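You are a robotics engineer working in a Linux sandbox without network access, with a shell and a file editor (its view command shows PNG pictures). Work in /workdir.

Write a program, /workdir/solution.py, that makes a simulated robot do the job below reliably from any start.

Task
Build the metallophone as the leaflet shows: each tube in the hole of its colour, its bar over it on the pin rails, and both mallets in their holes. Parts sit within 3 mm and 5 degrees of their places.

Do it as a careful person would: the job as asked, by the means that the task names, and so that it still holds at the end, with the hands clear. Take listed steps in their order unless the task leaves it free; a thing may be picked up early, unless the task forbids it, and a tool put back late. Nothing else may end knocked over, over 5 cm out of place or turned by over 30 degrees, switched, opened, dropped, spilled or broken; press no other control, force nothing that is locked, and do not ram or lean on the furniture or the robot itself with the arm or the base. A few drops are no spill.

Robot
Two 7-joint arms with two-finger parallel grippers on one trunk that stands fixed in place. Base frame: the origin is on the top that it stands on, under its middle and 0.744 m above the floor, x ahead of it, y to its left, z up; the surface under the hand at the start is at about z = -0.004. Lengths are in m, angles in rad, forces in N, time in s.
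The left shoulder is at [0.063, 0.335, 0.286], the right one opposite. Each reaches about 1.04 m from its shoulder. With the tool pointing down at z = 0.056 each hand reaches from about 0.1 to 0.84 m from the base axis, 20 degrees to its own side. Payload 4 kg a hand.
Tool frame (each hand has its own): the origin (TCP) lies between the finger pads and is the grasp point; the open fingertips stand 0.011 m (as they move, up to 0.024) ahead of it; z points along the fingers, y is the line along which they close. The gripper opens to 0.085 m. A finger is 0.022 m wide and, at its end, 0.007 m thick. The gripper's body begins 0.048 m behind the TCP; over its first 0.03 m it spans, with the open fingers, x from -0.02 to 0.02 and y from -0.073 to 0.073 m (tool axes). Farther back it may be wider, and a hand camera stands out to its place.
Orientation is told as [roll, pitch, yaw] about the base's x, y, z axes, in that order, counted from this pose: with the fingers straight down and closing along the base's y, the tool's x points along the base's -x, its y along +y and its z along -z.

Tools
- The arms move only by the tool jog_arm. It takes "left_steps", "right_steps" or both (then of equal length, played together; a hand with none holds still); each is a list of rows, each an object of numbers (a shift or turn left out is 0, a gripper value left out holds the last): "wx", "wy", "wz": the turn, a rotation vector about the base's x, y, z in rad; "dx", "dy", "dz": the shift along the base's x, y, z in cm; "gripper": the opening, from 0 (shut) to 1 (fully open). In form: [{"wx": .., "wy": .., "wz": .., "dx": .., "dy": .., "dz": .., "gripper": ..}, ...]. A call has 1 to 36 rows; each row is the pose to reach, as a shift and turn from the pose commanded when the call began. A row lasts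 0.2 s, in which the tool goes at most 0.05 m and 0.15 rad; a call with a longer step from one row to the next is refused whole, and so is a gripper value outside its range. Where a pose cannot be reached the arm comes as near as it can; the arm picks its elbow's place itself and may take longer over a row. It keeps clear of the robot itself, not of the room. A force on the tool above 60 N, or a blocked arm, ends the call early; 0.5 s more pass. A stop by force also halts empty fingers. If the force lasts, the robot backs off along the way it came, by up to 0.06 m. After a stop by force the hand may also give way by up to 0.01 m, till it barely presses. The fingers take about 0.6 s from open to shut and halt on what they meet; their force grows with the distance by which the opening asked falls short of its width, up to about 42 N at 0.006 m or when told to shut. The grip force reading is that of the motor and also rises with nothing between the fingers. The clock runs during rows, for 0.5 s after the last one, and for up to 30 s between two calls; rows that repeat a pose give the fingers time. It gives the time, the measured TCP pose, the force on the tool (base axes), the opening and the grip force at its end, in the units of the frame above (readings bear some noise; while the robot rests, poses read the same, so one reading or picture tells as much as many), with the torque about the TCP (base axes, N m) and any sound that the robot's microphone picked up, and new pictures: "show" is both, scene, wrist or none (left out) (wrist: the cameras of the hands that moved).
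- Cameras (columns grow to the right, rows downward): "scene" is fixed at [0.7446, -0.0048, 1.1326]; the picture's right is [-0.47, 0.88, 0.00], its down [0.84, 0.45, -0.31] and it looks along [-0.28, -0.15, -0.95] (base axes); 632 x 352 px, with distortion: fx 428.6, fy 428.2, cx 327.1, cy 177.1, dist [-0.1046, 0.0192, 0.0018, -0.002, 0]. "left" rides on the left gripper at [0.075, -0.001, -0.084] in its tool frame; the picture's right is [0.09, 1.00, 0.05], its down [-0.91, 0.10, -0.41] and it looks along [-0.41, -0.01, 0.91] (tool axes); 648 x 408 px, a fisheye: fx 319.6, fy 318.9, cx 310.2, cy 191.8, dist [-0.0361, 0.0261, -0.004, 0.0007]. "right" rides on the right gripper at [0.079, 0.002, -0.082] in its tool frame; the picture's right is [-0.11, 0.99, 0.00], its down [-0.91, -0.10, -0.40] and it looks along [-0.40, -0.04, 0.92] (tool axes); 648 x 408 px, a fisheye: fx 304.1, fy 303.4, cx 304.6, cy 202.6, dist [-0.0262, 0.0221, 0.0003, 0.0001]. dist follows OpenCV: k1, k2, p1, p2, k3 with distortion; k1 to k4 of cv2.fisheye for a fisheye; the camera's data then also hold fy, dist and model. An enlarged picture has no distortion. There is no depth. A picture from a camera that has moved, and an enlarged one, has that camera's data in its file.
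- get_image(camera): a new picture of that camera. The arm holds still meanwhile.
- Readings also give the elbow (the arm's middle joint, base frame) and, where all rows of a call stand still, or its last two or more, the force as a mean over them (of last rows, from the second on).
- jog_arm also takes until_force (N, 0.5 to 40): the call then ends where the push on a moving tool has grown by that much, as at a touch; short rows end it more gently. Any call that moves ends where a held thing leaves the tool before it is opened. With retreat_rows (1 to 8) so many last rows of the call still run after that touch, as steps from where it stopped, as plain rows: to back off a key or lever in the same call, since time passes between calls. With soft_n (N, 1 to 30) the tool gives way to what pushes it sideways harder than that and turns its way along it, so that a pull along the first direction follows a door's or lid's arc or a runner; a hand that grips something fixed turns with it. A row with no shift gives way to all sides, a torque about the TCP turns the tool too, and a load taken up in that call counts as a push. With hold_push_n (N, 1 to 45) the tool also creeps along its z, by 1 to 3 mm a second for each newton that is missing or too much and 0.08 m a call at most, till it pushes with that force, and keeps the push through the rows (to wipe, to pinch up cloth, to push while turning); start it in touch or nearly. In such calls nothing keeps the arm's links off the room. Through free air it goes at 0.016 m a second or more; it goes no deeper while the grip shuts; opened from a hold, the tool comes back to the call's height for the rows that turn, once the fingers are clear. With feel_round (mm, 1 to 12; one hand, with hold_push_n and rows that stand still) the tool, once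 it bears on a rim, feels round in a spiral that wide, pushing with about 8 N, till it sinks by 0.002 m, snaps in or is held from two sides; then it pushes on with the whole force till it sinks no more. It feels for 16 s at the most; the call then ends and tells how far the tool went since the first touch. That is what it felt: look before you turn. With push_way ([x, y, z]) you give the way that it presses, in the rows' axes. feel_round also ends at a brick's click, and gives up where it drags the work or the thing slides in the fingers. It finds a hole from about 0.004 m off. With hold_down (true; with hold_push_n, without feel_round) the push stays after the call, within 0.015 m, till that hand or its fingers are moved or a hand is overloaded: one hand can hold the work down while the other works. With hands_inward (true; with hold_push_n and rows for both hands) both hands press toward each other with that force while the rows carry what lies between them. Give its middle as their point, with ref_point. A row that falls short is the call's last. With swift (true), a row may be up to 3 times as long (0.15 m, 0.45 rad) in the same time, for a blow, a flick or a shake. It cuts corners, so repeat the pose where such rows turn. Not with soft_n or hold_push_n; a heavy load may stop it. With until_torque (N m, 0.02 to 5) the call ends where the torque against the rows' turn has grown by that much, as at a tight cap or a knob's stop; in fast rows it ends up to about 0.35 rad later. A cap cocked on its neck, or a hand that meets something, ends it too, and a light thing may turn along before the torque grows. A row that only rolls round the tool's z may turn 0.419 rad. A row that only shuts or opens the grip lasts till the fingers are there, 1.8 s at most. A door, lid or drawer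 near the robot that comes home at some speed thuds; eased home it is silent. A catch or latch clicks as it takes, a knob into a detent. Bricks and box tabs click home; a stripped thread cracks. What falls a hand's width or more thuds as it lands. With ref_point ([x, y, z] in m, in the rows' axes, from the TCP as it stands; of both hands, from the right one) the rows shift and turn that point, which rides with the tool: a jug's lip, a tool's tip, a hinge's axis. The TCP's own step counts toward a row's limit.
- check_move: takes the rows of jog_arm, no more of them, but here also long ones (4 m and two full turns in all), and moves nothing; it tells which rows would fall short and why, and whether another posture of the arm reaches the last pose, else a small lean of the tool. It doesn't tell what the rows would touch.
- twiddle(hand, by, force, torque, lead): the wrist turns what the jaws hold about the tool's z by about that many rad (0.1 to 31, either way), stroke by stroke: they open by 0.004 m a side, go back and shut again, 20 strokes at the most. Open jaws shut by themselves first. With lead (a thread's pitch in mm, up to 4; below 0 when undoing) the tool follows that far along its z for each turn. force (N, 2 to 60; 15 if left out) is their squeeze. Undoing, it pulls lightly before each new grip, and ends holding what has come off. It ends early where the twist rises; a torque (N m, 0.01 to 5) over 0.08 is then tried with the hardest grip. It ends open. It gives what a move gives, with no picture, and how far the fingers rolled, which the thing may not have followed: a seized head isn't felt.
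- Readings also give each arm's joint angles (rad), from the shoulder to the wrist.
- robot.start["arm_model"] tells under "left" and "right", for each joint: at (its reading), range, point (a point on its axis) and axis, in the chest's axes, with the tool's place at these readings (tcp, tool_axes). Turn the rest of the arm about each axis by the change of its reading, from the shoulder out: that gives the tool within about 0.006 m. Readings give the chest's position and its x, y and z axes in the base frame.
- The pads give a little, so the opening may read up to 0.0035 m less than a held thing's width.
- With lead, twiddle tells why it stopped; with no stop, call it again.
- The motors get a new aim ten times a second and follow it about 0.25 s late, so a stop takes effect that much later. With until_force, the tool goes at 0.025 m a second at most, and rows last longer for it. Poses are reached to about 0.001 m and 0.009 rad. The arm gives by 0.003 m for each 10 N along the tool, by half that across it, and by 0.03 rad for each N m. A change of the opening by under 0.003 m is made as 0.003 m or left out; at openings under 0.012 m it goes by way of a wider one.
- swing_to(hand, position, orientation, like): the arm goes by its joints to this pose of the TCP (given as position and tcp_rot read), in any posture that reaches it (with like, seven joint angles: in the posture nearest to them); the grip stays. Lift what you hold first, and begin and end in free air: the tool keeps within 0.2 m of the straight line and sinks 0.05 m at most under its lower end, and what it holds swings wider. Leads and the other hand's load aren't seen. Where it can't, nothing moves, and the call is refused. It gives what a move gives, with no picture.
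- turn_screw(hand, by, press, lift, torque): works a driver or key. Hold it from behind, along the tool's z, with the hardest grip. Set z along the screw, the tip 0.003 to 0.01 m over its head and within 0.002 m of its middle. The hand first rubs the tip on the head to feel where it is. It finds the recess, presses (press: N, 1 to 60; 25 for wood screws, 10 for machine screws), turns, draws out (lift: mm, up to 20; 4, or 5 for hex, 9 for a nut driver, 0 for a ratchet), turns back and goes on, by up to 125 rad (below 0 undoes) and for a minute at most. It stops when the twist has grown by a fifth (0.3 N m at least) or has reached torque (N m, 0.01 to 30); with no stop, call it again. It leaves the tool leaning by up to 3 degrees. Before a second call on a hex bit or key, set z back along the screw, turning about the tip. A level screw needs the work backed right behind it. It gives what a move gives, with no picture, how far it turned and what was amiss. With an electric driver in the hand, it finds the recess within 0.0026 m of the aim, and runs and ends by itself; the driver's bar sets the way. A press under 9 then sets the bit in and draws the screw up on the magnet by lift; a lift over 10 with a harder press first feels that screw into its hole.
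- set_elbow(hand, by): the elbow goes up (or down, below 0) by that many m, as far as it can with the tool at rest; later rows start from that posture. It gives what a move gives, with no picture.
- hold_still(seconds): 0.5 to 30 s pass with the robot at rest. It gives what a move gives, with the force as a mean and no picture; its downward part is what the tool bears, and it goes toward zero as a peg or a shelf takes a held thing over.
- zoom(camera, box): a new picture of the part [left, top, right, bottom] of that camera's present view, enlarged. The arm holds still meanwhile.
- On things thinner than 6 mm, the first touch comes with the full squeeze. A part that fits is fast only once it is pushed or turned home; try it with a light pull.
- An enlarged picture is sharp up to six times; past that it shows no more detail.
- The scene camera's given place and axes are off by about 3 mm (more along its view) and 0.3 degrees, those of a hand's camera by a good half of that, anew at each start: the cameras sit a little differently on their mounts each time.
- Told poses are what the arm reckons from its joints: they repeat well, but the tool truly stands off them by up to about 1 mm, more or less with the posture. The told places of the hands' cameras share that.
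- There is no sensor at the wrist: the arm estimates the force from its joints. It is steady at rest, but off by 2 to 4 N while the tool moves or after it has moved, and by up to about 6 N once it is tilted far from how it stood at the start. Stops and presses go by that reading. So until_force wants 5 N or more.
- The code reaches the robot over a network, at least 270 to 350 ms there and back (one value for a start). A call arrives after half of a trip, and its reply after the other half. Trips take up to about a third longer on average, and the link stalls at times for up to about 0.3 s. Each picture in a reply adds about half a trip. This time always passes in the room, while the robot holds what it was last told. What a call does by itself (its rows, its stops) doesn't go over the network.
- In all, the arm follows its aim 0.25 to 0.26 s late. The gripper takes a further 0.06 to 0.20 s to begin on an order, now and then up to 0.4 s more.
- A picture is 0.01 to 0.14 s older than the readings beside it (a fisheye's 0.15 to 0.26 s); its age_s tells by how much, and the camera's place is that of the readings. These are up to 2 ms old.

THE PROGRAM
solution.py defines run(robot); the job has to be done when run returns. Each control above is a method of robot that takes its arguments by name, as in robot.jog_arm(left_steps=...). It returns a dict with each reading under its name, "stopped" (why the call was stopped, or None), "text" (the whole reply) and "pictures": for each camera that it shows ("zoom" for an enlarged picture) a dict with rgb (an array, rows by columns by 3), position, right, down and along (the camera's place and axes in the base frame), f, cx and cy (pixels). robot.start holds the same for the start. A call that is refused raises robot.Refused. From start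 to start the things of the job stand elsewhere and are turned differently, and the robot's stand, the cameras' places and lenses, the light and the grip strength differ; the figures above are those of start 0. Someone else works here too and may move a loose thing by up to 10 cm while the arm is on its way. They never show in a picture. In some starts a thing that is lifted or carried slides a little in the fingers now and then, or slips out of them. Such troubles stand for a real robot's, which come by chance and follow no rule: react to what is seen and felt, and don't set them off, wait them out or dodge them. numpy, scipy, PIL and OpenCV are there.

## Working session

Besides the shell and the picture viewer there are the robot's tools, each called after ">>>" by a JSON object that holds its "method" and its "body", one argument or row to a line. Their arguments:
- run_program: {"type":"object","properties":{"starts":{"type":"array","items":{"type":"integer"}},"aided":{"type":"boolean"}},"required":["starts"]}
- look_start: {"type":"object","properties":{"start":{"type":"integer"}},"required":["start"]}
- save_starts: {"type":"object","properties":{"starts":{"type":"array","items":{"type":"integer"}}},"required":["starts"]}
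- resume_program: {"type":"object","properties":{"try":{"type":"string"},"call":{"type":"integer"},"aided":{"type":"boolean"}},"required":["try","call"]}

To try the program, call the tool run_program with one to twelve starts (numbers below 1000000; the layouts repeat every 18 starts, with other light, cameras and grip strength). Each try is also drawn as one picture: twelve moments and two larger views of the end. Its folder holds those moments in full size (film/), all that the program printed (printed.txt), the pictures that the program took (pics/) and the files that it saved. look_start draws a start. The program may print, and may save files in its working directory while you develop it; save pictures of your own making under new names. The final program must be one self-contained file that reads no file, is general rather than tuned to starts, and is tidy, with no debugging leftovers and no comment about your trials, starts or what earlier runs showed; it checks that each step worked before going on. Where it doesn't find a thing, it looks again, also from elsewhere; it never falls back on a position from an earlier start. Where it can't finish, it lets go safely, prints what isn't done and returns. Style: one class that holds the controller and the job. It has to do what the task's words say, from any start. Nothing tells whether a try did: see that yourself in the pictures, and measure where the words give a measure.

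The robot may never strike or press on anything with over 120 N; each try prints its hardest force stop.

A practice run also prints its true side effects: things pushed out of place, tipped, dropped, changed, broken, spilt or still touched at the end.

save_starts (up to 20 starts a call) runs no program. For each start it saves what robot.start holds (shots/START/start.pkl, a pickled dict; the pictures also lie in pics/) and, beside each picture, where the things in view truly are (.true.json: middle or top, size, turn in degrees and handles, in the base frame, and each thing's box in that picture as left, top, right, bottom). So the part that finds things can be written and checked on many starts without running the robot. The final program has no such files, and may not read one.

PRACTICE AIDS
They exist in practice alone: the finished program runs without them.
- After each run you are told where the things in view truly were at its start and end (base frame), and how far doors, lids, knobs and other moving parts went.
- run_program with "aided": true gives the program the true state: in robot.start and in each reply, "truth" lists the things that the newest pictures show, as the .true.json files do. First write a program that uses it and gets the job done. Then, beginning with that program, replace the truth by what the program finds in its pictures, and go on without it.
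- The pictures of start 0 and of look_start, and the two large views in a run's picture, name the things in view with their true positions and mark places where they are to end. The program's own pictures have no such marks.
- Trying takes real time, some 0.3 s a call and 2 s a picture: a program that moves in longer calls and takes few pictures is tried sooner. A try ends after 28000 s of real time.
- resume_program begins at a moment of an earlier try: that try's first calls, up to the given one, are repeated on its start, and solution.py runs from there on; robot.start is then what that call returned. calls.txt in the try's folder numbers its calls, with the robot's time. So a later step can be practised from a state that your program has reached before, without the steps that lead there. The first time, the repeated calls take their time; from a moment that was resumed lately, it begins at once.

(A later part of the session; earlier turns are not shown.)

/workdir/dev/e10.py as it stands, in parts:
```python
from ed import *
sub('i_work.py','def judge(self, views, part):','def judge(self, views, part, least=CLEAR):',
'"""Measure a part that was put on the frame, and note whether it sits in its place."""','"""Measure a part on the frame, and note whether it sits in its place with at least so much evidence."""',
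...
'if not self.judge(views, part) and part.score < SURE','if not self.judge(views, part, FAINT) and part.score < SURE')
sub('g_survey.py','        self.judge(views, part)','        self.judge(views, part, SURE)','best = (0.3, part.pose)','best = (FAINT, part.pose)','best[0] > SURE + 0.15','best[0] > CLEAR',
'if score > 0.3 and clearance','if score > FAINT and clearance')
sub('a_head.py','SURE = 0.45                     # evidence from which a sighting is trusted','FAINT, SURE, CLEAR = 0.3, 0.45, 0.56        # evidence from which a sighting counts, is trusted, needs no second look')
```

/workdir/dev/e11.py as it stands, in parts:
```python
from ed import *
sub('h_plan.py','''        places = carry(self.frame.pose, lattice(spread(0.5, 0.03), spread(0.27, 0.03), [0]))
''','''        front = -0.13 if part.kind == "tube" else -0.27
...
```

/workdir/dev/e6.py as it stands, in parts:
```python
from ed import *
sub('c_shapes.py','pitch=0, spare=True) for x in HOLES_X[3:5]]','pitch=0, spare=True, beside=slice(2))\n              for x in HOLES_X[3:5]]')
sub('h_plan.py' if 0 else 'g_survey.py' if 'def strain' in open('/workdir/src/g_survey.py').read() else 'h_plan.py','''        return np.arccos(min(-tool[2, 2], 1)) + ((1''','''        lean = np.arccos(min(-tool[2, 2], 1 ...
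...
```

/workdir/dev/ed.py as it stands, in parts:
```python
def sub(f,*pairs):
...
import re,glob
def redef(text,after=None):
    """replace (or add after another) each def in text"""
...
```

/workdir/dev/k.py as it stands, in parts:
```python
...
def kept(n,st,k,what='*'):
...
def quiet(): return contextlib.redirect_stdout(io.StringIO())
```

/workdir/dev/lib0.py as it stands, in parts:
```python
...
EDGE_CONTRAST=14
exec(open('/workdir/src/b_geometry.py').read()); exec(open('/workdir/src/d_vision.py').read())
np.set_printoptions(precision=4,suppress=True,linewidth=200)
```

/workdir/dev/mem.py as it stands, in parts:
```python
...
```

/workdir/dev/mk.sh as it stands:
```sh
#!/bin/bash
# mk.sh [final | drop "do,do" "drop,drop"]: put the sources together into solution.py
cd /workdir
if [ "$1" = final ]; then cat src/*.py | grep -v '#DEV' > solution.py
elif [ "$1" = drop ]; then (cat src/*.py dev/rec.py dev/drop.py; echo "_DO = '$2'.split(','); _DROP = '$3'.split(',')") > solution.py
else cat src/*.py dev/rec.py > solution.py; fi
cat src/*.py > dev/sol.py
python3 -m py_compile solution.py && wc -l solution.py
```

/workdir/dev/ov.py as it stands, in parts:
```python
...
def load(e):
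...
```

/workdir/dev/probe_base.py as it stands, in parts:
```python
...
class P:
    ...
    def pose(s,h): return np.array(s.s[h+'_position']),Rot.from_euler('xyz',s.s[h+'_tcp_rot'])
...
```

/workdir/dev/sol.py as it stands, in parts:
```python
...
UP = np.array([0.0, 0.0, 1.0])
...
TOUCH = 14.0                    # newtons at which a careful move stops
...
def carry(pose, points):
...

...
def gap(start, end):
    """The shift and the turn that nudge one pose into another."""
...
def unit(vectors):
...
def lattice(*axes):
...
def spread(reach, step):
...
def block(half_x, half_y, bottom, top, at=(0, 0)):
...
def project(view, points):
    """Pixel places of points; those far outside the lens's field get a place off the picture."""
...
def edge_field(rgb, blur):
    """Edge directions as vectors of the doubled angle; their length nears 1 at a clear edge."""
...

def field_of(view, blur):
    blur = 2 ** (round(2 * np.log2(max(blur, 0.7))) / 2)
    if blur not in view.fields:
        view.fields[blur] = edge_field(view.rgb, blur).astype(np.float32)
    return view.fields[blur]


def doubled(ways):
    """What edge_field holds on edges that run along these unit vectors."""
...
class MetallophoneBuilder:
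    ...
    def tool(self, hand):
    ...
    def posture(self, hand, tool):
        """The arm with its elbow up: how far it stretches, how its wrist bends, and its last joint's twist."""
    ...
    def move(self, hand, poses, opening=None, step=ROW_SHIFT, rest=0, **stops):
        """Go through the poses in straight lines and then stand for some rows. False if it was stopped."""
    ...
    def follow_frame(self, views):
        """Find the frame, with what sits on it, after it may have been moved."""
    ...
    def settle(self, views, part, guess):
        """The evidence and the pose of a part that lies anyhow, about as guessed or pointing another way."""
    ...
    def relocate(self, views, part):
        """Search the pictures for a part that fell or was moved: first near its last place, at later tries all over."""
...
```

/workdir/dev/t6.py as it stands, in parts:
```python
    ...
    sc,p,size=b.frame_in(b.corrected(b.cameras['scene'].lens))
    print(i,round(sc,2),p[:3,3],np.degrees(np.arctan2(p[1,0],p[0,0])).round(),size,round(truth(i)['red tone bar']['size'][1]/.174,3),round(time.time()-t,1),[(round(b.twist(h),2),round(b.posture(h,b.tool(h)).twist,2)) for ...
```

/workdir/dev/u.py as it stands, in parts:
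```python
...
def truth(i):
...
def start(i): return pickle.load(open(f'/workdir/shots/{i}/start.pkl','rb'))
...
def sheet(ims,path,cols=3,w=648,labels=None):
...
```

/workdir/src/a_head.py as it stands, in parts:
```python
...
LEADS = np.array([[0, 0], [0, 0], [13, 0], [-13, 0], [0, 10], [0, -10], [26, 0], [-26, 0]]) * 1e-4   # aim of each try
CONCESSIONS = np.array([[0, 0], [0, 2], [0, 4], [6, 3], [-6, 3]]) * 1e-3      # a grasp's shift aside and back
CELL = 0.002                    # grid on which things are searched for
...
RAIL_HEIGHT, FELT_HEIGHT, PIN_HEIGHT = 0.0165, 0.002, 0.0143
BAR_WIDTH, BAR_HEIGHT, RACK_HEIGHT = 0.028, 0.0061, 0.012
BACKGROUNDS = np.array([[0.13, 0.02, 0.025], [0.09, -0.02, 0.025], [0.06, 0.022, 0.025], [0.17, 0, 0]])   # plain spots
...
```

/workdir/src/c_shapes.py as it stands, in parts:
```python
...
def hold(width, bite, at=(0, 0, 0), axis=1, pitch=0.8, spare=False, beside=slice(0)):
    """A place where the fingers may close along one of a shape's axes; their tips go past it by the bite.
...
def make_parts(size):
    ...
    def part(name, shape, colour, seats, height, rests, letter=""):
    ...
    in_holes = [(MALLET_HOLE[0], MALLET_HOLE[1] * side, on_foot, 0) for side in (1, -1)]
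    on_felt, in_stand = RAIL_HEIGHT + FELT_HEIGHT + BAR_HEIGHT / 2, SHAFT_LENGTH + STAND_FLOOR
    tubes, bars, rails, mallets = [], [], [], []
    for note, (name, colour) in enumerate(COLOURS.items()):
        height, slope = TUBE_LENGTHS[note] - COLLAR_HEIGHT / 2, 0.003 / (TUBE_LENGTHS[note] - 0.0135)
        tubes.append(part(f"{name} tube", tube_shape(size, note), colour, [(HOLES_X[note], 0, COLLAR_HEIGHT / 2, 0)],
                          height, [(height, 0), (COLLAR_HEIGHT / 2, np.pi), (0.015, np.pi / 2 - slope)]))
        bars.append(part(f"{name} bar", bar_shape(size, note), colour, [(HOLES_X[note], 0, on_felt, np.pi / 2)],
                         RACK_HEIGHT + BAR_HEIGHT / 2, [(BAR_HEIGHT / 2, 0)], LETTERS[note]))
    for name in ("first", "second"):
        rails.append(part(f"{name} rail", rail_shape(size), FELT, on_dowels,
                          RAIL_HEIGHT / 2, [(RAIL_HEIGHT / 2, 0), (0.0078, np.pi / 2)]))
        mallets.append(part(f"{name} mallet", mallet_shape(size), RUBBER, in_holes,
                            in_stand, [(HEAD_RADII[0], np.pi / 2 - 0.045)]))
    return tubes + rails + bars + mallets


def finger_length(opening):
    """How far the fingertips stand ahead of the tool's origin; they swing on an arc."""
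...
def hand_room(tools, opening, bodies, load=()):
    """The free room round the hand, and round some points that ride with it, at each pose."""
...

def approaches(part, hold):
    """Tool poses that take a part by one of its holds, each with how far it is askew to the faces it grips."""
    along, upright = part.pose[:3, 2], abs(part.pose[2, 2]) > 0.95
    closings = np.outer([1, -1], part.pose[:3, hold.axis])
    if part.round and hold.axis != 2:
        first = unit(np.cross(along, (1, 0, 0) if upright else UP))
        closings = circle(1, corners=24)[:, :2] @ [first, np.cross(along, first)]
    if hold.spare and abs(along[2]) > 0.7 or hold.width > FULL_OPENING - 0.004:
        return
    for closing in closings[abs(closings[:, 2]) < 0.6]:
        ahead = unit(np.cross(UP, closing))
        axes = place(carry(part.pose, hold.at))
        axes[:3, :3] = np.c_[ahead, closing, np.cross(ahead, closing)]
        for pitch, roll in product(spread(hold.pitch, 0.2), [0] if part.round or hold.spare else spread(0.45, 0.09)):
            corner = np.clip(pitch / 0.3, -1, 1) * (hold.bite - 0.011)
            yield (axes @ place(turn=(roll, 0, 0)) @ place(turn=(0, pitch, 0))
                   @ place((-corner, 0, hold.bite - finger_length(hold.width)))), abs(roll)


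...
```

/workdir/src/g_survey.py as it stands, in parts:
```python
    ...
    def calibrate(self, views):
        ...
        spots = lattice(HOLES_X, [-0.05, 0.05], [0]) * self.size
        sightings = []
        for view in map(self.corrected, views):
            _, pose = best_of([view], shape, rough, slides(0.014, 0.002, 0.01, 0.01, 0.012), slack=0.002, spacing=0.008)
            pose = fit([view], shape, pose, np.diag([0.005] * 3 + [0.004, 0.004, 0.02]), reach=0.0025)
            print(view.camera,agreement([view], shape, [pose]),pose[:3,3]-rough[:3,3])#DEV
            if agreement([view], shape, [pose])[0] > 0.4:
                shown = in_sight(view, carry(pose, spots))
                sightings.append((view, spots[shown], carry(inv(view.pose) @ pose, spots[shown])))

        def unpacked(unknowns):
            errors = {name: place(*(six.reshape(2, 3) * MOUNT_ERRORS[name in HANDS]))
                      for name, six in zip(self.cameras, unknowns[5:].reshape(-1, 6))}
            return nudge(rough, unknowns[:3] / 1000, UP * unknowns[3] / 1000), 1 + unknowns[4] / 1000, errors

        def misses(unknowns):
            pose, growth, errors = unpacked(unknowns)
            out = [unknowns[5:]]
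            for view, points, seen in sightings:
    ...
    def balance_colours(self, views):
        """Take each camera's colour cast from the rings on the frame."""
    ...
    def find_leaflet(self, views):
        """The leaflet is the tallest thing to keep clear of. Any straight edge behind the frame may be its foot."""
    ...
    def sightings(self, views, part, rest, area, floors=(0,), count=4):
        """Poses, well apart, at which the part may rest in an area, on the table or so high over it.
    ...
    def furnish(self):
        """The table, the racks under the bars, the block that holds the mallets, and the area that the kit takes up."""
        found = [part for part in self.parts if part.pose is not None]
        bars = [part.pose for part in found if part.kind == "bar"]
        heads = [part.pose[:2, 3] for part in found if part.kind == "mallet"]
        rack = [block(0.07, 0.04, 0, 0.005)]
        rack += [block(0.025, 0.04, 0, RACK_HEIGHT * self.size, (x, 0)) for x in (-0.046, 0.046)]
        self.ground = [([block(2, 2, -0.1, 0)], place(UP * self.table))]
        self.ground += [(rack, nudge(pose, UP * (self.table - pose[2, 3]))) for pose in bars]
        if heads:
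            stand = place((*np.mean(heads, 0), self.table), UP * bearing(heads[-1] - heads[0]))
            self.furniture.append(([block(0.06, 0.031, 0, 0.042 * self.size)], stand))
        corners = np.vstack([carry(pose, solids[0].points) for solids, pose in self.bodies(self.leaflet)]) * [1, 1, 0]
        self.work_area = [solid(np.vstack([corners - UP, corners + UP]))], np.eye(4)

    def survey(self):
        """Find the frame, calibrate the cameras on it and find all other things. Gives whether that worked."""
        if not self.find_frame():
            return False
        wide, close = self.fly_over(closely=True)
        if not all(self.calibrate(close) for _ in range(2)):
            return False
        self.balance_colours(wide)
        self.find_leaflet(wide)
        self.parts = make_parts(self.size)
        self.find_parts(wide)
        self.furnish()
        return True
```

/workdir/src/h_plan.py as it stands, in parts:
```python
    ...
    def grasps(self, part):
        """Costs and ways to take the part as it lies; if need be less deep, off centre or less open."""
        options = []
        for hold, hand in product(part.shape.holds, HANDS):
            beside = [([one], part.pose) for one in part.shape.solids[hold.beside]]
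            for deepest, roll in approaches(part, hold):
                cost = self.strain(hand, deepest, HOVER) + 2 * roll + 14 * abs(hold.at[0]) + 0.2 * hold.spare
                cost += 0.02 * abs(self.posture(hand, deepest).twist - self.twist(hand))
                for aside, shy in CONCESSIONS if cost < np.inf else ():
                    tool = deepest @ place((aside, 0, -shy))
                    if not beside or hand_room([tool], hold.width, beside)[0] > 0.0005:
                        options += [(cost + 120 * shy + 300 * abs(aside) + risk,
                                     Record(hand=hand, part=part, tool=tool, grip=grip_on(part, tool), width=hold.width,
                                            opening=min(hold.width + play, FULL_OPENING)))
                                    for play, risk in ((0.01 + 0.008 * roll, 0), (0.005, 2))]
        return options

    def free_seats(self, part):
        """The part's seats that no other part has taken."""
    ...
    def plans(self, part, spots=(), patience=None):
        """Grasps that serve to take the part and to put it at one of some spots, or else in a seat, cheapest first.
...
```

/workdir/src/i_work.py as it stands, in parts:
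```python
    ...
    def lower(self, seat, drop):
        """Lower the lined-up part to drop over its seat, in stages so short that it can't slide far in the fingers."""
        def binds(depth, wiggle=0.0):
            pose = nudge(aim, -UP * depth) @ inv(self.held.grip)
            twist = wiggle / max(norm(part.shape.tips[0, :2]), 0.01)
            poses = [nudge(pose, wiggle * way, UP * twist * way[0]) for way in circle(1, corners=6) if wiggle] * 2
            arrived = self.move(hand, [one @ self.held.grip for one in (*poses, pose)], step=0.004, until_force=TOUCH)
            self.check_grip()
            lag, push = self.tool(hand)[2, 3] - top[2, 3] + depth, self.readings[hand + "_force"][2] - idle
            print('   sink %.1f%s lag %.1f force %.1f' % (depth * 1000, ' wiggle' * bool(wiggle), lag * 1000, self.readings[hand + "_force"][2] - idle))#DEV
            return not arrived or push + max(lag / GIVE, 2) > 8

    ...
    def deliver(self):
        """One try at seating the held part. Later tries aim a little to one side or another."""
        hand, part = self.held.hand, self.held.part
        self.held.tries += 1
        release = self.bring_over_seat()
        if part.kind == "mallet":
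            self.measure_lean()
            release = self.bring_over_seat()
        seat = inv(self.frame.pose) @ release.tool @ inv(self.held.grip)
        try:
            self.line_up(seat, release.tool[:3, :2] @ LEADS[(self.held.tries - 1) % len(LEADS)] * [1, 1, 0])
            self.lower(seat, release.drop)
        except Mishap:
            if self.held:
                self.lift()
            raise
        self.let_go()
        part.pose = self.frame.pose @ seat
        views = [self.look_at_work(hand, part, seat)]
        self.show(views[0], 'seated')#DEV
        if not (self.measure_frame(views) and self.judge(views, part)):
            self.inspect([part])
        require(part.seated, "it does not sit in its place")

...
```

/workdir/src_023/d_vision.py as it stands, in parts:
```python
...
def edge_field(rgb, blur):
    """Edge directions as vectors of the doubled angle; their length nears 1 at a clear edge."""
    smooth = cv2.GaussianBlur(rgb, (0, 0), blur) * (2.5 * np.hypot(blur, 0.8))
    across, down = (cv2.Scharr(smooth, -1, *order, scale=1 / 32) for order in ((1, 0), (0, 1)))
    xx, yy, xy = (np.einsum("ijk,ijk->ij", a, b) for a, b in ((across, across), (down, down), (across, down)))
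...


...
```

View /workdir/v/s.png

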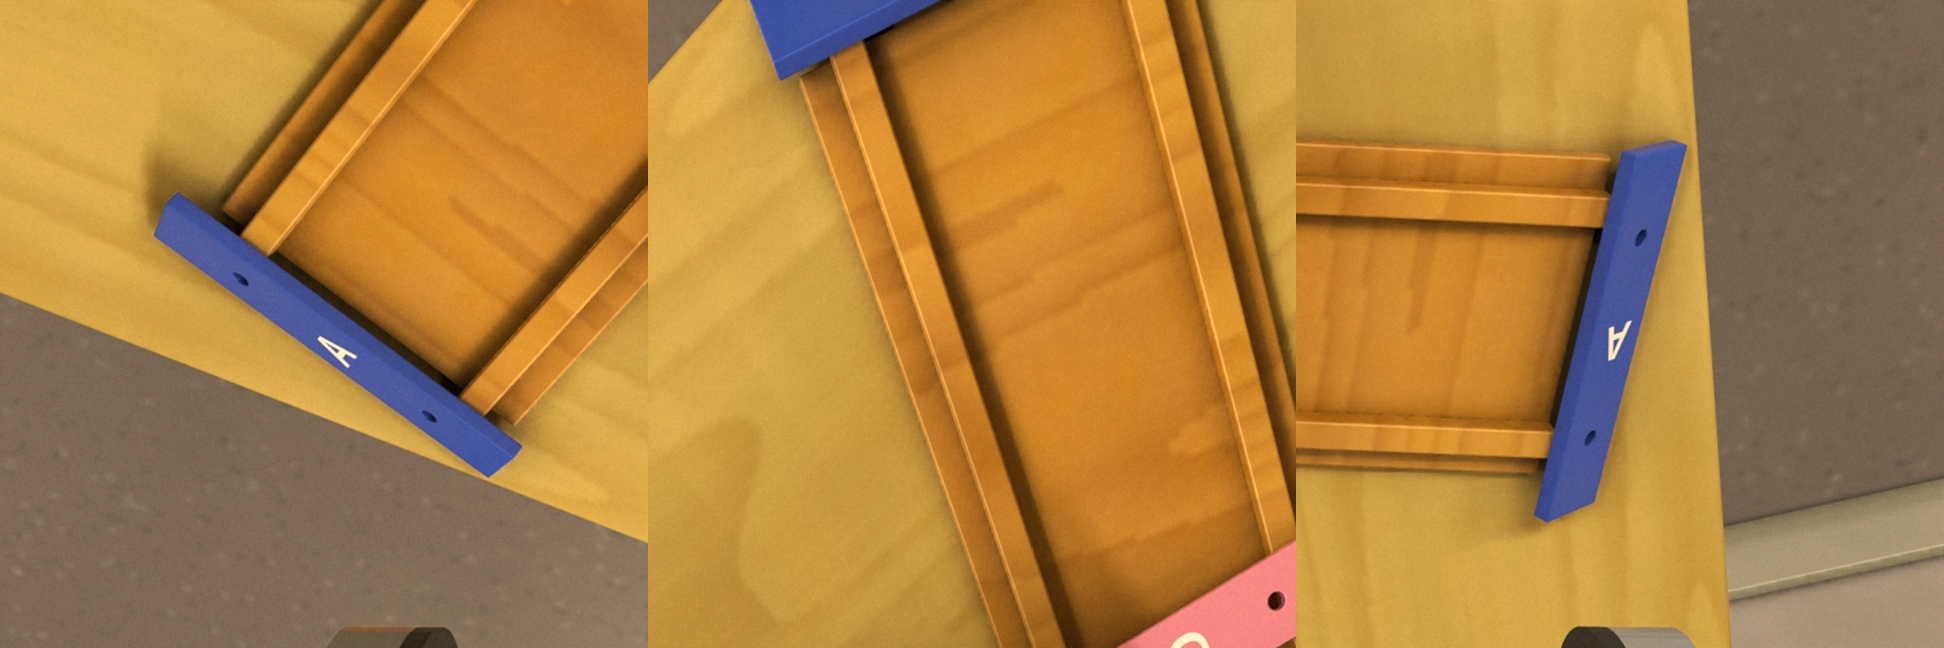

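```bash
cd /workdir/dev; cat > t71.py <<'E'
from k import *
b,views=kept(26,125,583,'examine')
def tri2(px):
    A=np.zeros((3,3));B=np.zeros(3)
    for v,uv in zip(views,px):
        if uv is None: continue
        d=unit(v.pose[:3,:3]@np.r_[(np.array(uv)-v.middle)/v.focal,1]);M=np.eye(3)-np.outer(d,d);A+=M;B+=M@v.pose[:3,3]
    return np.linalg.solve(A,B)
for px in ([(222,210),(153,78),(312,156)],[(241,234),(183,57),(311,194)],[(514,423),None,(241,471)]):
    p=tri2(px);print(p,(p[2]-b.table)*1000,[project(v,p).round() for v in views])
ims=[cv2.resize(np.clip(v.rgb[y-50:y+50,x-50:x+50]*1.5,0,255).astype(np.uint8),None,fx=5,fy=5,interpolation=cv2.INTER_CUBIC) for v,(x,y) in zip(views,[(232,220),(163,78),(312,176)])]
sheet(ims,'../v/s.png',3,500)
T=truth(17);print({k:(t.get('size'),t.get('middle',t.get('top'))) for k,t in T.items() if 'rack' in k})
E
python3 t71.py; cat t43.py
```

```text
[ 0.865  -0.1484 -0.0183] -13.276793570202713 [array([419., 342.]), array([272.,   7.]), array([289., 257.])]
[ 0.8804 -0.1481 -0.0399] -34.84244529222599 [array([400., 325.]), array([283., -24.]), array([296., 258.])]
[ 0.7724 -0.1833  0.1576] 162.58385979637956 [array([471., 457.]), array([330., 242.]), array([190., 446.])]
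{}
from w import *
import time
from multiprocessing import Pool
def found(a):
    b=world(*a);T=picks(*a);b.parts=make_parts(b.size);t=time.time()
    with contextlib.redirect_stdout(io.StringIO()): b.find_parts(b.views)
    b.furnish()
    corners = np.vstack([carry(pose, solids[0].points) for solids, pose in b.bodies(b.leaflet)]) * [1, 1, 0]
    b.work_area = [solid(np.vstack([corners - UP, corners + UP]))], np.eye(4)
    b.views=None;pickle.dump(b,open('/tmp/f_%d_%d.pkl'%a,'wb'))
    S=b.scores;r,c=linear_sum_assignment(-S);free=[j for j in range(S.shape[1]) if j not in c]
    m=[(S[i,j]-S[i,free].max(initial=0),b.parts[i].name,S[i,j]) for i,j in zip(r,c)]
    bad=[p.name for p in b.parts if p.pose is None or(p.name in T and p.kind in('tube','bar') and norm(T[p.name][:3,3]-p.pose[:3,3])>.004)]
    print(a,round(time.time()-t),'bad',bad,'margin %.2f %s %.2f'%min(m),'lowest %.2f'%min(x[2] for x in m),flush=True)
    return b
def plan(a):
    b=pickle.load(open('/tmp/f_%d_%d.pkl'%a,'rb'));out=[];t=time.time()
    for p in b.parts:
        c,g=next(b.plans(p),(None,None))
        if g is None: out.append(p.name+' NONE');p.pose=b.free_seats(p)[0]
        else:
            G=inv(p.pose)@g.tool;roll=np.arcsin(G[2,1]);pit=np.arcsin(G[2,0]);G=grip_on(p,g.tool);h=g.hand
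            park=b.parking_pose(h);tw=b.posture(h,g.tool).twist
            if not b.route(h,park,b.posture(h,park).twist,nudge(g.tool,UP*HOVER),g.opening): out.append(p.name+' NOROUTE1')
            if not b.route(h,nudge(g.tool,UP*(.05 if p.kind=='mallet' else .025)),tw,nudge(g.release.tool,UP*(p.shape.entry+.015)),g.width,p,G): out.append(p.name+' NOROUTE2')
            p.pose=g.release.tool@inv(G)
            if c>1.2: out.append(f'{p.name} {c:.2f} {g.hand[0]} p{pit:.1f} r{roll:.2f} d{g.release.drop*1000:.0f}'+(' FLIP' if p.kind=='bar' and p.pose[:3,0]@b.frame.pose[:3,1]<0 else ''))
        p.seated=True
    print(a,round(time.time()-t),'; '.join(out),flush=True)
def one(a):
    if len(sys.argv)<2: found(a)
    plan(a)
if __name__=='__main__': Pool(2).map(one,ALL,1)
```

```bash
cd /workdir/dev; sed -i 's/(np.array(uv)-v.middle)/((np.array(uv)+.5)*v.rgb.shape[1]\/648-.5-v.middle)/; s/\[project(v,p).round() for v in views\]/[(project(v,p)*648\/v.rgb.shape[1]).round() for v in views],views[0].rgb.shape/' t71.py; python3 t71.py; cat w.py; ls /tmp/f_*.pkl | wc -l
```

```text
[ 0.865  -0.1484 -0.0183] -13.276793570202713 [array([419., 342.]), array([272.,   7.]), array([289., 257.])] (648, 648, 3)
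[ 0.8804 -0.1481 -0.0399] -34.84244529222599 [array([400., 325.]), array([283., -24.]), array([296., 258.])] (648, 648, 3)
[ 0.7724 -0.1833  0.1576] 162.58385979637956 [array([471., 457.]), array([330., 242.]), array([190., 446.])] (648, 648, 3)
{}
# world(run, start): the builder after the recorded survey, with its wide views
from ov import *
import os,io,contextlib
def world(n,st,fresh=False):
    f=f'/tmp/w_{n}_{st}.pkl'
    if os.path.exists(f) and not fresh: return pickle.load(open(f,'rb'))
    r=Replay(rundir(n,st));b=MetallophoneBuilder(r);b.note=b.show=None
    def stop(views,*a,**k): b.views=views;raise Done()
    b.find_parts=stop
    with contextlib.redirect_stdout(io.StringIO()):
        try: b.survey()
        except Done: pass
    del b.find_parts
    for v in b.views: v.fields={}
    b.robot=None;pickle.dump(b,open(f,'wb'));return b
def picks(n,st):
    "where each part was first picked"
    S=shown(rundir(n,st));ks=sorted(S);out={}
    for k0,k in zip(ks,ks[1:]):
        if S[k0][2]=='pick' and S[k][-1]: out.setdefault(S[k][-1],S[k0][8][S[k][-1]][0])
    return out
ALL=[(17,s) for s in range(28,36)]+[(23,s) for s in (72,73,77,81)]
12
```

```bash
cd /workdir/dev; sed -i 's/^for px in .*/for px in ([(514,423),(153,78),(312,156)],[(485,414),(183,57),(311,199)],[(222,210),None,(241,471)]):/; s/\[(232,220),(163,78)/[(500,415),(163,78)/' t71.py; python3 t71.py
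```

```text
[ 0.8352 -0.1196 -0.0012] 3.8365642154832127 [array([515., 422.]), array([153.,  79.]), array([314., 157.])] (648, 648, 3)
[ 0.8386 -0.1292  0.0098] 14.846751360175613 [array([485., 414.]), array([184.,  58.]), array([312., 199.])] (648, 648, 3)
[ 0.899  -0.2113  0.001 ] 6.035084087115533 [array([223., 210.]), array([ 519., -111.]), array([242., 471.])] (648, 648, 3)
{}
```

View /workdir/v/s.png

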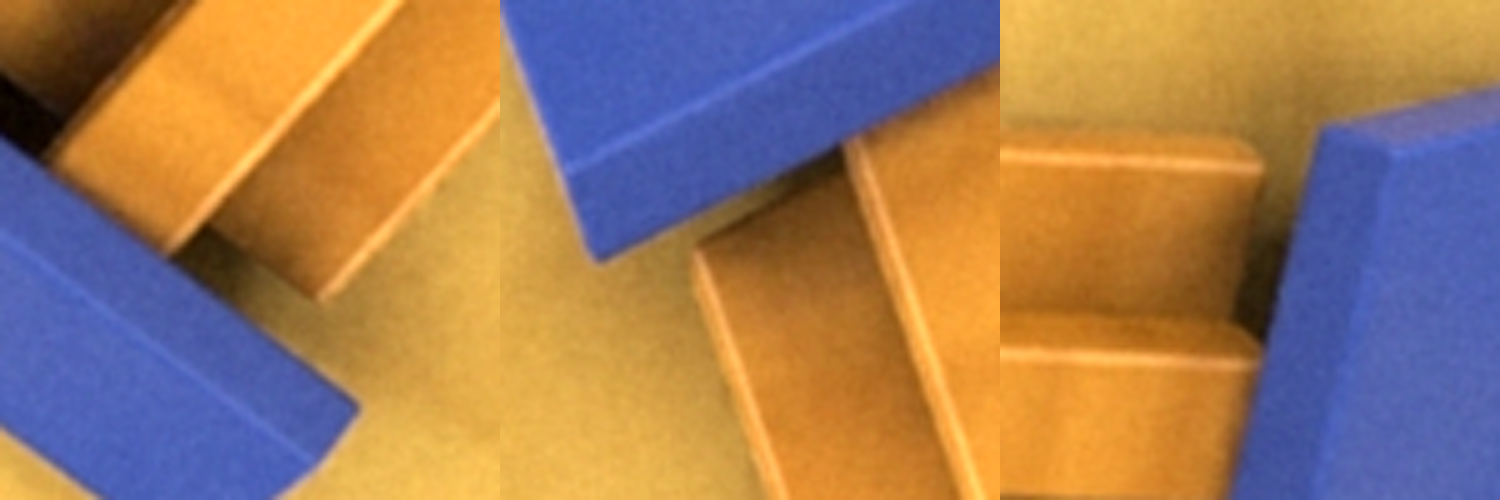

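```bash
cd /workdir/dev; python3 - <<'E'
from u import *
for i in (17,0,10,11):
    T=truth(i);print(i,[(k,t.get('size'),t.get('middle',t.get('top'))) for k,t in T.items() if 'tube' not in k and ('bar' not in k or 'blue' in k or 'rack' in k or 'tray' in k)])
E
```

```text
17 [('blue tone bar', [0.026, 0.13, 0.006], None)]
0 [('blue tone bar', [0.028, 0.138, 0.006], None)]
10 [('blue tone bar', [0.027, 0.135, 0.006], None)]
11 [('blue tone bar', [0.03, 0.148, 0.006], None)]
```

```bash
cd /workdir/dev; python3 - <<'E'
from u import *
from sol import *
T=truth(17);print(T['blue tone bar']);print([t for k,t in T.items() if 'tube' in k][0]); print(list(T))
for i in range(18):
    T=truth(i);key=[k for k in T['blue tone bar'] if k not in('name','size')][0] if 'blue tone bar' in T else key
    bars=[t for k,t in T.items() if 'bar' in k];tubes=[t for k,t in T.items() if 'tube' in k]
    print(i,key,'bar z %.4f'%np.mean([t[key][2] for t in bars]),'w %.4f'%np.mean([t['size'][0] for t in bars]),'tube z %.4f h %.4f'%(np.mean([t[key][2] for t in tubes]),np.mean([t['size'][2] for t in tubes])),'bar over tube foot %.4f'%(np.mean([t[key][2] for t in bars])-np.mean([t[key][2]-t['size'][2]/2 for t in tubes])))
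for f in sorted(glob.glob('/tmp/f_*.pkl')):
    b=pickle.load(open(f,'rb'));print(f,round(b.size,3),round(b.table,4),[round((p.pose[2,3]-b.table)*1000,1) for p in b.parts if p.kind=='bar'].__str__().replace('np.float64',''))
E
```

```text
{'name': 'blue tone bar', 'centre': [0.861, -0.171, 0.011], 'size': [0.026, 0.13, 0.006], 'yaw': -142.0, 'tilt': 0, 'foot_top_z': [0.008, 0.013], 'box': [352, 329, 401, 361]}
{'name': 'red resonator tube', 'centre': [0.796, -0.375, 0.033], 'size': [0.027, 0.027, 0.077], 'yaw': 147.0, 'tilt': 0, 'foot_top_z': [-0.005, 0.072], 'box': [283, 333, 297, 366]}
['red resonator tube', 'red tone bar', 'orange resonator tube', 'orange tone bar', 'yellow resonator tube', 'yellow tone bar', 'green resonator tube', 'green tone bar', 'teal resonator tube', 'teal tone bar', 'blue resonator tube', 'blue tone bar', 'purple resonator tube', 'purple tone bar', 'pink resonator tube', 'pink tone bar']
0 centre bar z 0.0110 w 0.0280 tube z 0.0249 h 0.0586 bar over tube foot 0.0154
1 centre bar z 0.0150 w 0.0280 tube z 0.0288 h 0.0586 bar over tube foot 0.0156
2 centre bar z 0.0110 w 0.0280 tube z 0.0249 h 0.0588 bar over tube foot 0.0155
3 centre bar z 0.0080 w 0.0270 tube z 0.0217 h 0.0564 bar over tube foot 0.0144
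4 centre bar z 0.0090 w 0.0300 tube z 0.0250 h 0.0619 bar over tube foot 0.0149
5 centre bar z 0.0090 w 0.0270 tube z 0.0227 h 0.0575 bar over tube foot 0.0150
6 centre bar z 0.0060 w 0.0270 tube z 0.0187 h 0.0570 bar over tube foot 0.0158
7 centre bar z 0.0150 w 0.0300 tube z 0.0315 h 0.0635 bar over tube foot 0.0152
8 centre bar z 0.0120 w 0.0260 tube z 0.0241 h 0.0548 bar over tube foot 0.0152
9 centre bar z 0.0130 w 0.0290 tube z 0.0289 h 0.0608 bar over tube foot 0.0145
10 centre bar z 0.0140 w 0.0270 tube z 0.0278 h 0.0575 bar over tube foot 0.0150
11 centre bar z 0.0090 w 0.0300 tube z 0.0255 h 0.0631 bar over tube foot 0.0151
12 centre bar z 0.0090 w 0.0270 tube z 0.0227 h 0.0565 bar over tube foot 0.0145
13 centre bar z 0.0110 w 0.0270 tube z 0.0246 h 0.0556 bar over tube foot 0.0142
14 centre bar z 0.0090 w 0.0280 tube z 0.0229 h 0.0586 bar over tube foot 0.0154
15 centre bar z 0.0140 w 0.0290 tube z 0.0285 h 0.0600 bar over tube foot 0.0155
16 centre bar z 0.0130 w 0.0270 tube z 0.0267 h 0.0565 bar over tube foot 0.0145
17 centre bar z 0.0110 w 0.0260 tube z 0.0222 h 0.0551 bar over tube foot 0.0163
/tmp/f_17_28.pkl 0.98 -0.0012 [(14.6), (14.8), (14.7), (14.8), (14.6), (14.7), (14.7), (14.8)]
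/tmp/f_17_29.pkl 1.074 -0.0069 [(16.0), (16.2), (16.0), (15.9), (16.0), (15.9), (15.9), (16.1)]
/tmp/f_17_30.pkl 0.964 -0.0062 [(14.5), (14.5), (14.6), (14.4), (14.4), (14.5), (14.6), (14.7)]
/tmp/f_17_31.pkl 0.944 -0.003 [(14.1), (14.1), (14.2), (14.0), (14.0), (14.1), (14.0), (14.3)]
/tmp/f_17_32.pkl 1.002 -0.0065 [(14.9), (15.1), (15.1), (15.2), (14.9), (15.2), (15.1), (15.1)]
/tmp/f_17_33.pkl 1.025 -0.0026 [(15.4), (15.4), (15.4), (15.4), (15.5), (15.4), (15.4), (15.5)]
/tmp/f_17_34.pkl 0.961 -0.0016 [(14.3), (14.4), (14.5), (14.3), (14.5), (14.3), (14.3), (14.5)]
/tmp/f_17_35.pkl 0.941 -0.0053 [(14.2), (14.4), (14.4), (14.3), (14.4), (14.3), (14.2), (14.5)]
/tmp/f_23_72.pkl 1.001 -0.0045 [(14.9), (14.9), (15.3), (15.0), (14.9), (14.9), (14.9), (15.2)]
/tmp/f_23_73.pkl 1.002 -0.0015 [(15.1), (15.1), (15.3), (15.2), (15.1), (15.1), (15.1), (15.2)]
/tmp/f_23_77.pkl 0.979 -0.0058 [(14.6), (14.7), (14.8), (14.5), (14.7), (14.7), (14.7), (14.7)]
/tmp/f_23_81.pkl 1.037 -0.0022 [(15.4), (15.4), (15.4), (15.2), (15.4), (15.3), (15.4), (15.4)]
```

```bash
cd /workdir/dev; cat >> t71.py <<'E'
v=views[2]
for p in ([0.8352,-0.1196,-0.0012],[0.8386,-0.1292,0.0098]):
    p=np.array(p);print(project(v,p-UP*.001)-project(v,p))
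print(np.c_[np.arange(148,202),v.rgb[148:202,275:290].mean(1).round()].astype(int)[:,[0,1,2]].tolist())
E
python3 t71.py | tail -3
```

```text
[-1.2848 -1.0355]
[-1.2989 -1.1318]
[[148, 132, 99], [149, 129, 97], [150, 126, 92], [151, 128, 92], [152, 135, 93], [153, 140, 92], [154, 143, 92], [155, 147, 94], [156, 155, 100], [157, 171, 115], [158, 171, 115], [159, 154, 98], [160, 143, 88], [161, 143, 88], [162, 141, 86], [163, 138, 85], [164, 137, 85], [165, 136, 85], [166, 136, 85], [167, 135, 84], [168, 133, 82], [169, 134, 83], [170, 133, 82], [171, 132, 81], [172, 131, 80], [173, 128, 79], [174, 125, 77], [175, 124, 76], [176, 123, 76], [177, 121, 74], [178, 120, 73], [179, 119, 73], [180, 118, 72], [181, 116, 72], [182, 115, 71], [183, 111, 68], [184, 110, 67], [185, 109, 66], [186, 106, 65], [187, 103, 61], [188, 105, 62], [189, 115, 70], [190, 123, 75], [191, 123, 73], [192, 125, 74], [193, 128, 77], [194, 132, 80], [195, 140, 87], [196, 161, 107], [197, 179, 125], [198, 174, 120], [199, 161, 105], [200, 157, 101], [201, 158, 103]]
```

```bash
cd /workdir/dev; cp -r ../src ../src_026; python3 - <<'E'
from ed import *
sub('a_head.py','CONCESSIONS = np.array([[0, 0], [0, 2], [0, 4], [6, 3], [-6, 3]]) * 1e-3      # a grasp\'s shift aside and back',
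 'CONCESSIONS = np.array([[0, 0], [0, 1], [0, 2], [0, 3], [0, 4], [6, 3], [-6, 3]]) * 1e-3   # of a grasp: aside, back',
 'BAR_WIDTH, BAR_HEIGHT, RACK_HEIGHT = 0.028, 0.0061, 0.012','BAR_WIDTH, BAR_HEIGHT, RACK_HEIGHT, RACK_FLOOR = 0.028, 0.0061, 0.012, 0.0043')
sub('c_shapes.py','RACK_HEIGHT + BAR_HEIGHT / 2, [(BAR','RACK_HEIGHT / size + BAR_HEIGHT / 2, [(BAR')
sub('g_survey.py','''[block(0.07, 0.04, 0, 0.005)]
        rack += [block(0.025, 0.04, 0, RACK_HEIGHT * self.size, (x, 0))''','''[block(0.07, 0.04, 0, RACK_FLOOR)]
        rack += [block(0.025, 0.04, 0, RACK_HEIGHT, (x, 0))''')
redef('''
def slightness(part, tool, width):
    """How barely the higher fingertip reaches down past the top of a bar, which might then spring out."""
    tips = carry(inv(part.pose) @ tool, lattice([0], [-width / 2, width / 2], [finger_length(width)]))
    return (part.kind == "bar") * (max(tips[:, 2].max() - part.shape.level + 0.005, 0) / 0.003) ** 2
''','approaches')
sub('h_plan.py','''                        options += [(cost + 120 * shy + 300 * abs(aside) + risk,''','''                        loss = 120 * shy + 300 * abs(aside) + slightness(part, tool, hold.width)
                        options += [(cost + loss + risk,''')
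E
./mk.sh; cat > t72.py <<'E'
# best plans for far bars
from k import *
def report(b,p,n=1):
    t0=time.time()
    for c,g in islice(b.plans(p),n):
        G=inv(p.pose)@g.tool;w=g.width
        tips=carry(G,lattice([0],[-w/2,w/2],[finger_length(w)]))
        if abs(G[1,2])>.05 or n>1 or c>1.2: print('  ',p.name,'cost %.2f roll %.2f pitch %.2f x %.0f overlap %.1f stretch %.3f open %.0f drop %.0f floor %.1f t %.1f'%(c,G[1,2],G[0,2],tips[0,0]*1000,(p.shape.level-tips[:,2].max())*1000,b.posture(g.hand,g.tool).stretch,(g.opening-w)*1000,g.release.drop*1000,1000*hand_room([g.tool],g.opening,b.ground)[0],time.time()-t0),'FLIP' if (g.release.tool@inv(g.grip))[:3,0]@b.frame.pose[:3,1]<0 else '')
    return g
for f in sorted(glob.glob('/tmp/f_*.pkl')):
    b=pickle.load(open(f,'rb'));print(f);b.furniture=b.furniture[:2]
    for p in b.parts:
        if p.kind=='bar': p.pose[2,3]=b.table+RACK_HEIGHT+BAR_HEIGHT/2*b.size
    b.furnish()
    for p in b.parts[:18]:
        if p.kind=='bar': report(b,p)
        p.pose=b.free_seats(p)[0];p.seated=True
E
python3 t72.py
```

```text
1962 solution.py
/tmp/f_17_28.pkl
   blue bar cost 1.05 roll -0.09 pitch -0.20 x -5 overlap 4.7 stretch 0.696 open 11 drop 10 floor 3.6 t 0.8 
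   pink bar cost 2.23 roll 0.26 pitch 0.20 x 5 overlap 2.2 stretch 0.701 open 12 drop 2 floor 1.1 t 0.4 
/tmp/f_17_29.pkl
   yellow bar cost 1.35 roll 0.00 pitch 0.39 x 8 overlap 4.2 stretch 0.357 open 10 drop 7 floor 7.9 t 2.1 
   green bar cost 0.77 roll -0.09 pitch -0.00 x -0 overlap 5.9 stretch 0.395 open 11 drop 9 floor 4.4 t 1.4 
/tmp/f_17_30.pkl
/tmp/f_17_31.pkl
   yellow bar cost 1.14 roll -0.09 pitch -0.20 x -5 overlap 4.7 stretch 0.693 open 11 drop 10 floor 5.0 t 0.9 
/tmp/f_17_32.pkl
   teal bar cost 1.08 roll 0.18 pitch 0.00 x 0 overlap 4.5 stretch 0.712 open 11 drop 3 floor 3.8 t 0.6 
/tmp/f_17_33.pkl
   orange bar cost 1.73 roll 0.00 pitch 0.39 x 8 overlap 4.1 stretch 0.694 open 10 drop 7 floor 7.7 t 0.8 
/tmp/f_17_34.pkl
/tmp/f_17_35.pkl
   orange bar cost 0.90 roll -0.09 pitch -0.00 x -0 overlap 5.7 stretch 0.697 open 11 drop 9 floor 3.6 t 0.9 
   teal bar cost 1.32 roll 0.09 pitch 0.20 x 5 overlap 3.7 stretch 0.710 open 11 drop 5 floor 1.4 t 0.7 
   blue bar cost 3.45 roll 0.16 pitch 0.39 x 8 overlap 1.5 stretch 0.720 open 11 drop 4 floor 1.3 t 0.6 
/tmp/f_23_72.pkl
   purple bar cost 1.19 roll -0.09 pitch -0.20 x -5 overlap 4.8 stretch 0.705 open 11 drop 10 floor 5.2 t 0.7 
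/tmp/f_23_73.pkl
   red bar cost 0.52 roll -0.09 pitch -0.00 x -0 overlap 5.8 stretch 0.700 open 11 drop 0 floor 2.2 t 0.6 
/tmp/f_23_77.pkl
/tmp/f_23_81.pkl
```

```bash
cd /workdir/dev; python3 - <<'E'
from ed import *
sub('c_shapes.py','''        for pitch, roll in product(spread(hold.pitch, 0.2), [0] if part.round or hold.spare else spread(0.45, 0.09)):''','''        for pitch, roll in product(spread(hold.pitch, 0.2), [0] if part.round or hold.spare else spread(0.45, 0.05)):''')
E
./mk.sh; cat >> t72.py <<'E'
b,views=kept(26,125,513,'examine');p=b.P['blue bar'];_,p.pose=b.settle(views,p,p.pose);print(p.pose);report(b,p,5)
E
python3 t72.py
```

```text
1962 solution.py
/tmp/f_17_28.pkl
   pink bar cost 2.06 roll 0.24 pitch 0.20 x 5 overlap 2.5 stretch 0.707 open 12 drop 3 floor 1.6 t 0.7 
/tmp/f_17_29.pkl
   yellow bar cost 1.35 roll 0.00 pitch 0.39 x 8 overlap 4.2 stretch 0.357 open 10 drop 7 floor 7.9 t 3.4 
/tmp/f_17_30.pkl
/tmp/f_17_31.pkl
/tmp/f_17_32.pkl
   teal bar cost 1.02 roll 0.20 pitch 0.00 x 0 overlap 4.2 stretch 0.707 open 12 drop 3 floor 3.3 t 0.9 
/tmp/f_17_33.pkl
   orange bar cost 1.73 roll 0.00 pitch 0.39 x 8 overlap 4.1 stretch 0.694 open 10 drop 7 floor 7.7 t 1.2 
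/tmp/f_17_34.pkl
/tmp/f_17_35.pkl
   teal bar cost 1.32 roll 0.10 pitch 0.20 x 5 overlap 3.6 stretch 0.707 open 11 drop 5 floor 1.2 t 1.2 
   blue bar cost 3.36 roll 0.18 pitch 0.39 x 8 overlap 1.2 stretch 0.714 open 12 drop 4 floor 0.9 t 1.0 
/tmp/f_23_72.pkl
   purple bar cost 1.21 roll -0.10 pitch -0.20 x -5 overlap 4.6 stretch 0.702 open 11 drop 10 floor 5.0 t 1.4 
/tmp/f_23_73.pkl
/tmp/f_23_77.pkl
/tmp/f_23_81.pkl
[[ 0.546   0.8374  0.0264  0.8772]
 [-0.8378  0.5456  0.019  -0.1612]
 [ 0.0015 -0.0325  0.9995  0.0109]
 [ 0.      0.      0.      1.    ]]
   blue bar cost 4.67 roll 0.34 pitch 0.20 x 5 overlap 0.3 stretch 0.719 open 13 drop 0 floor 1.4 t 0.8 
   blue bar cost 5.71 roll 0.34 pitch 0.20 x 5 overlap 1.2 stretch 0.719 open 5 drop 1 floor 0.8 t 1.3 
   blue bar cost 5.85 roll 0.34 pitch 0.20 x 5 overlap -0.7 stretch 0.718 open 13 drop 0 floor 2.3 t 1.4 
   blue bar cost 6.31 roll 0.38 pitch 0.20 x 5 overlap -1.3 stretch 0.704 open 13 drop 0 floor 1.1 t 1.7 
   blue bar cost 6.67 roll 0.34 pitch 0.20 x 5 overlap 0.3 stretch 0.719 open 5 drop 0 floor 1.8 t 2.1 
```

```bash
cd /workdir/dev; python3 - <<'E'
from ed import *
sub('c_shapes.py','spread(0.45, 0.05)','spread(0.45, 0.09)')
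sub('g_survey.py','''                sightings.append((view, spots[shown], carry(inv(view.pose) @ pose, spots[shown])))
''','''                sightings.append((view, spots[shown], carry(inv(view.pose) @ pose, spots[shown])))
            view.fields.clear()
''','''        self.balance_colours(wide)
        self.find_leaflet(wide)
''','''        del close
        self.balance_colours(wide)
        self.find_leaflet(wide)
''')
redef('''
def field_of(view, blur):
    """The view's edge field for about this blur. Only the last few are kept, for they are large."""
    blur = 2 ** (round(2 * np.log2(max(blur, 0.7))) / 2)
    field = view.fields.pop(blur) if blur in view.fields else edge_field(view.rgb, blur).astype(np.float32)
    view.fields = dict([*view.fields.items(), (blur, field)][-2:])
    return field
''')
sub('i_work.py','''            self.lower(seat, release.drop)
''','''            sag = max(gap(self.frame.pose @ seat @ self.held.grip, release.tool)[0][2] + 0.001, 0)
            self.lower(seat, min(release.drop + sag * (release.drop > 0), part.shape.drop))
''','''            arrived = self.move(hand, [one @ self.held.grip for one in (*poses, pose)], step=0.004, until_force=TOUCH)
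''','''            arrived = self.move(hand, [one @ self.held.grip for one in (*poses, pose)],
                                step=0.004 if depth < whole else 0.002, until_force=TOUCH)
''')
E
./mk.sh; time python3 mem.py 26 120
```

```text
1967 solution.py
begin (101, 51, 101)
diverged at 527: zoom vs jog_arm
527 650    entered [[0.2, -0.2, -7.8], [0.5, -0.4, -7.9]]find_frame (124, 65, 162) 15s
fly_over (247, 189, 247) 1s
calibrate (249, 189, 313) 6s
calibrate (249, 189, 314) 6s
find_leaflet (240, 180, 265) 5s
find_parts (253, 193, 275) 37s
fly_over (256, 196, 256) 1s
follow_frame (303, 243, 303) 5s
relocate (316, 256, 316) 5s
take_step (266, 206, 316) 60s
take_step (270, 210, 270) 36s
take_step (270, 210, 270) 12s
take_step (270, 210, 270) 7s

real	3m0.655s
user	3m3.162s
sys	0m2.065s
```

```bash
cd /workdir/dev; cat ends.py; python3 ends.py 26 5 400 2>&1 | tail -3
```

```text
# ends.py RUN [cols w]: the last close-up of each try
import sys,glob
from PIL import Image,ImageDraw
ds=sorted(glob.glob('/workdir/runs/%03d_*'%int(sys.argv[1])))
cols=int(sys.argv[2]) if len(sys.argv)>2 else 4;W=int(sys.argv[3]) if len(sys.argv)>3 else 330
S=Image.new('RGB',(W*cols,W*-(-len(ds)//cols)))
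for i,d in enumerate(ds):
    f=sorted(glob.glob(d+'/pics/*zoom.png'),key=lambda f:int(f.split('/')[-1].split('_')[0]))[-int(sys.argv[4]) if len(sys.argv)>4 else -2]
    im=Image.open(f).convert('RGB');im.thumbnail((W,W));im=im.point(lambda v:255*(v/255)**.65);ImageDraw.Draw(im).text((4,4),d.split('_')[-1],fill='cyan');S.paste(im,(i%cols*W,i//cols*W))
S.save('/workdir/v/e.png')
```

```bash
cd /workdir/dev; python3 - <<'E'
from ed import *
sub('d_vision.py','* (2.5 * np.hypot(blur, 0.8))','* np.float32(2.5 * np.hypot(blur, 0.8))','else edge_field(view.rgb, blur).astype(np.float32)','else edge_field(view.rgb, blur)')
E
./mk.sh; python3 - <<'E'
from k import *
import tracemalloc
b,views=kept(26,125,503,'around')
print(len(views),[v.rgb.shape[:2] for v in views][-11:],views[0].rgb.dtype,field_of(views[0],1).dtype)
tracemalloc.start()
def t(n,f):
    tracemalloc.reset_peak();t0=time.time()
    with quiet(): f()
    print(n,[x>>20 for x in tracemalloc.get_traced_memory()],round(time.time()-t0))
t('follow',lambda:b.follow_frame(views))
p=b.P['blue bar'];t('reloc',lambda:b.relocate(views,p))
p.searches=4;t('reloc',lambda:b.relocate(views,p))
E
```

```text
1967 solution.py
22 [(408, 648), (352, 632), (351, 632), (351, 632), (351, 632), (351, 632), (351, 632), (351, 632), (351, 632), (351, 632), (351, 632)] float32 float32
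follow [73, 93] 21
reloc [77, 95] 19
reloc [77, 142] 21
```

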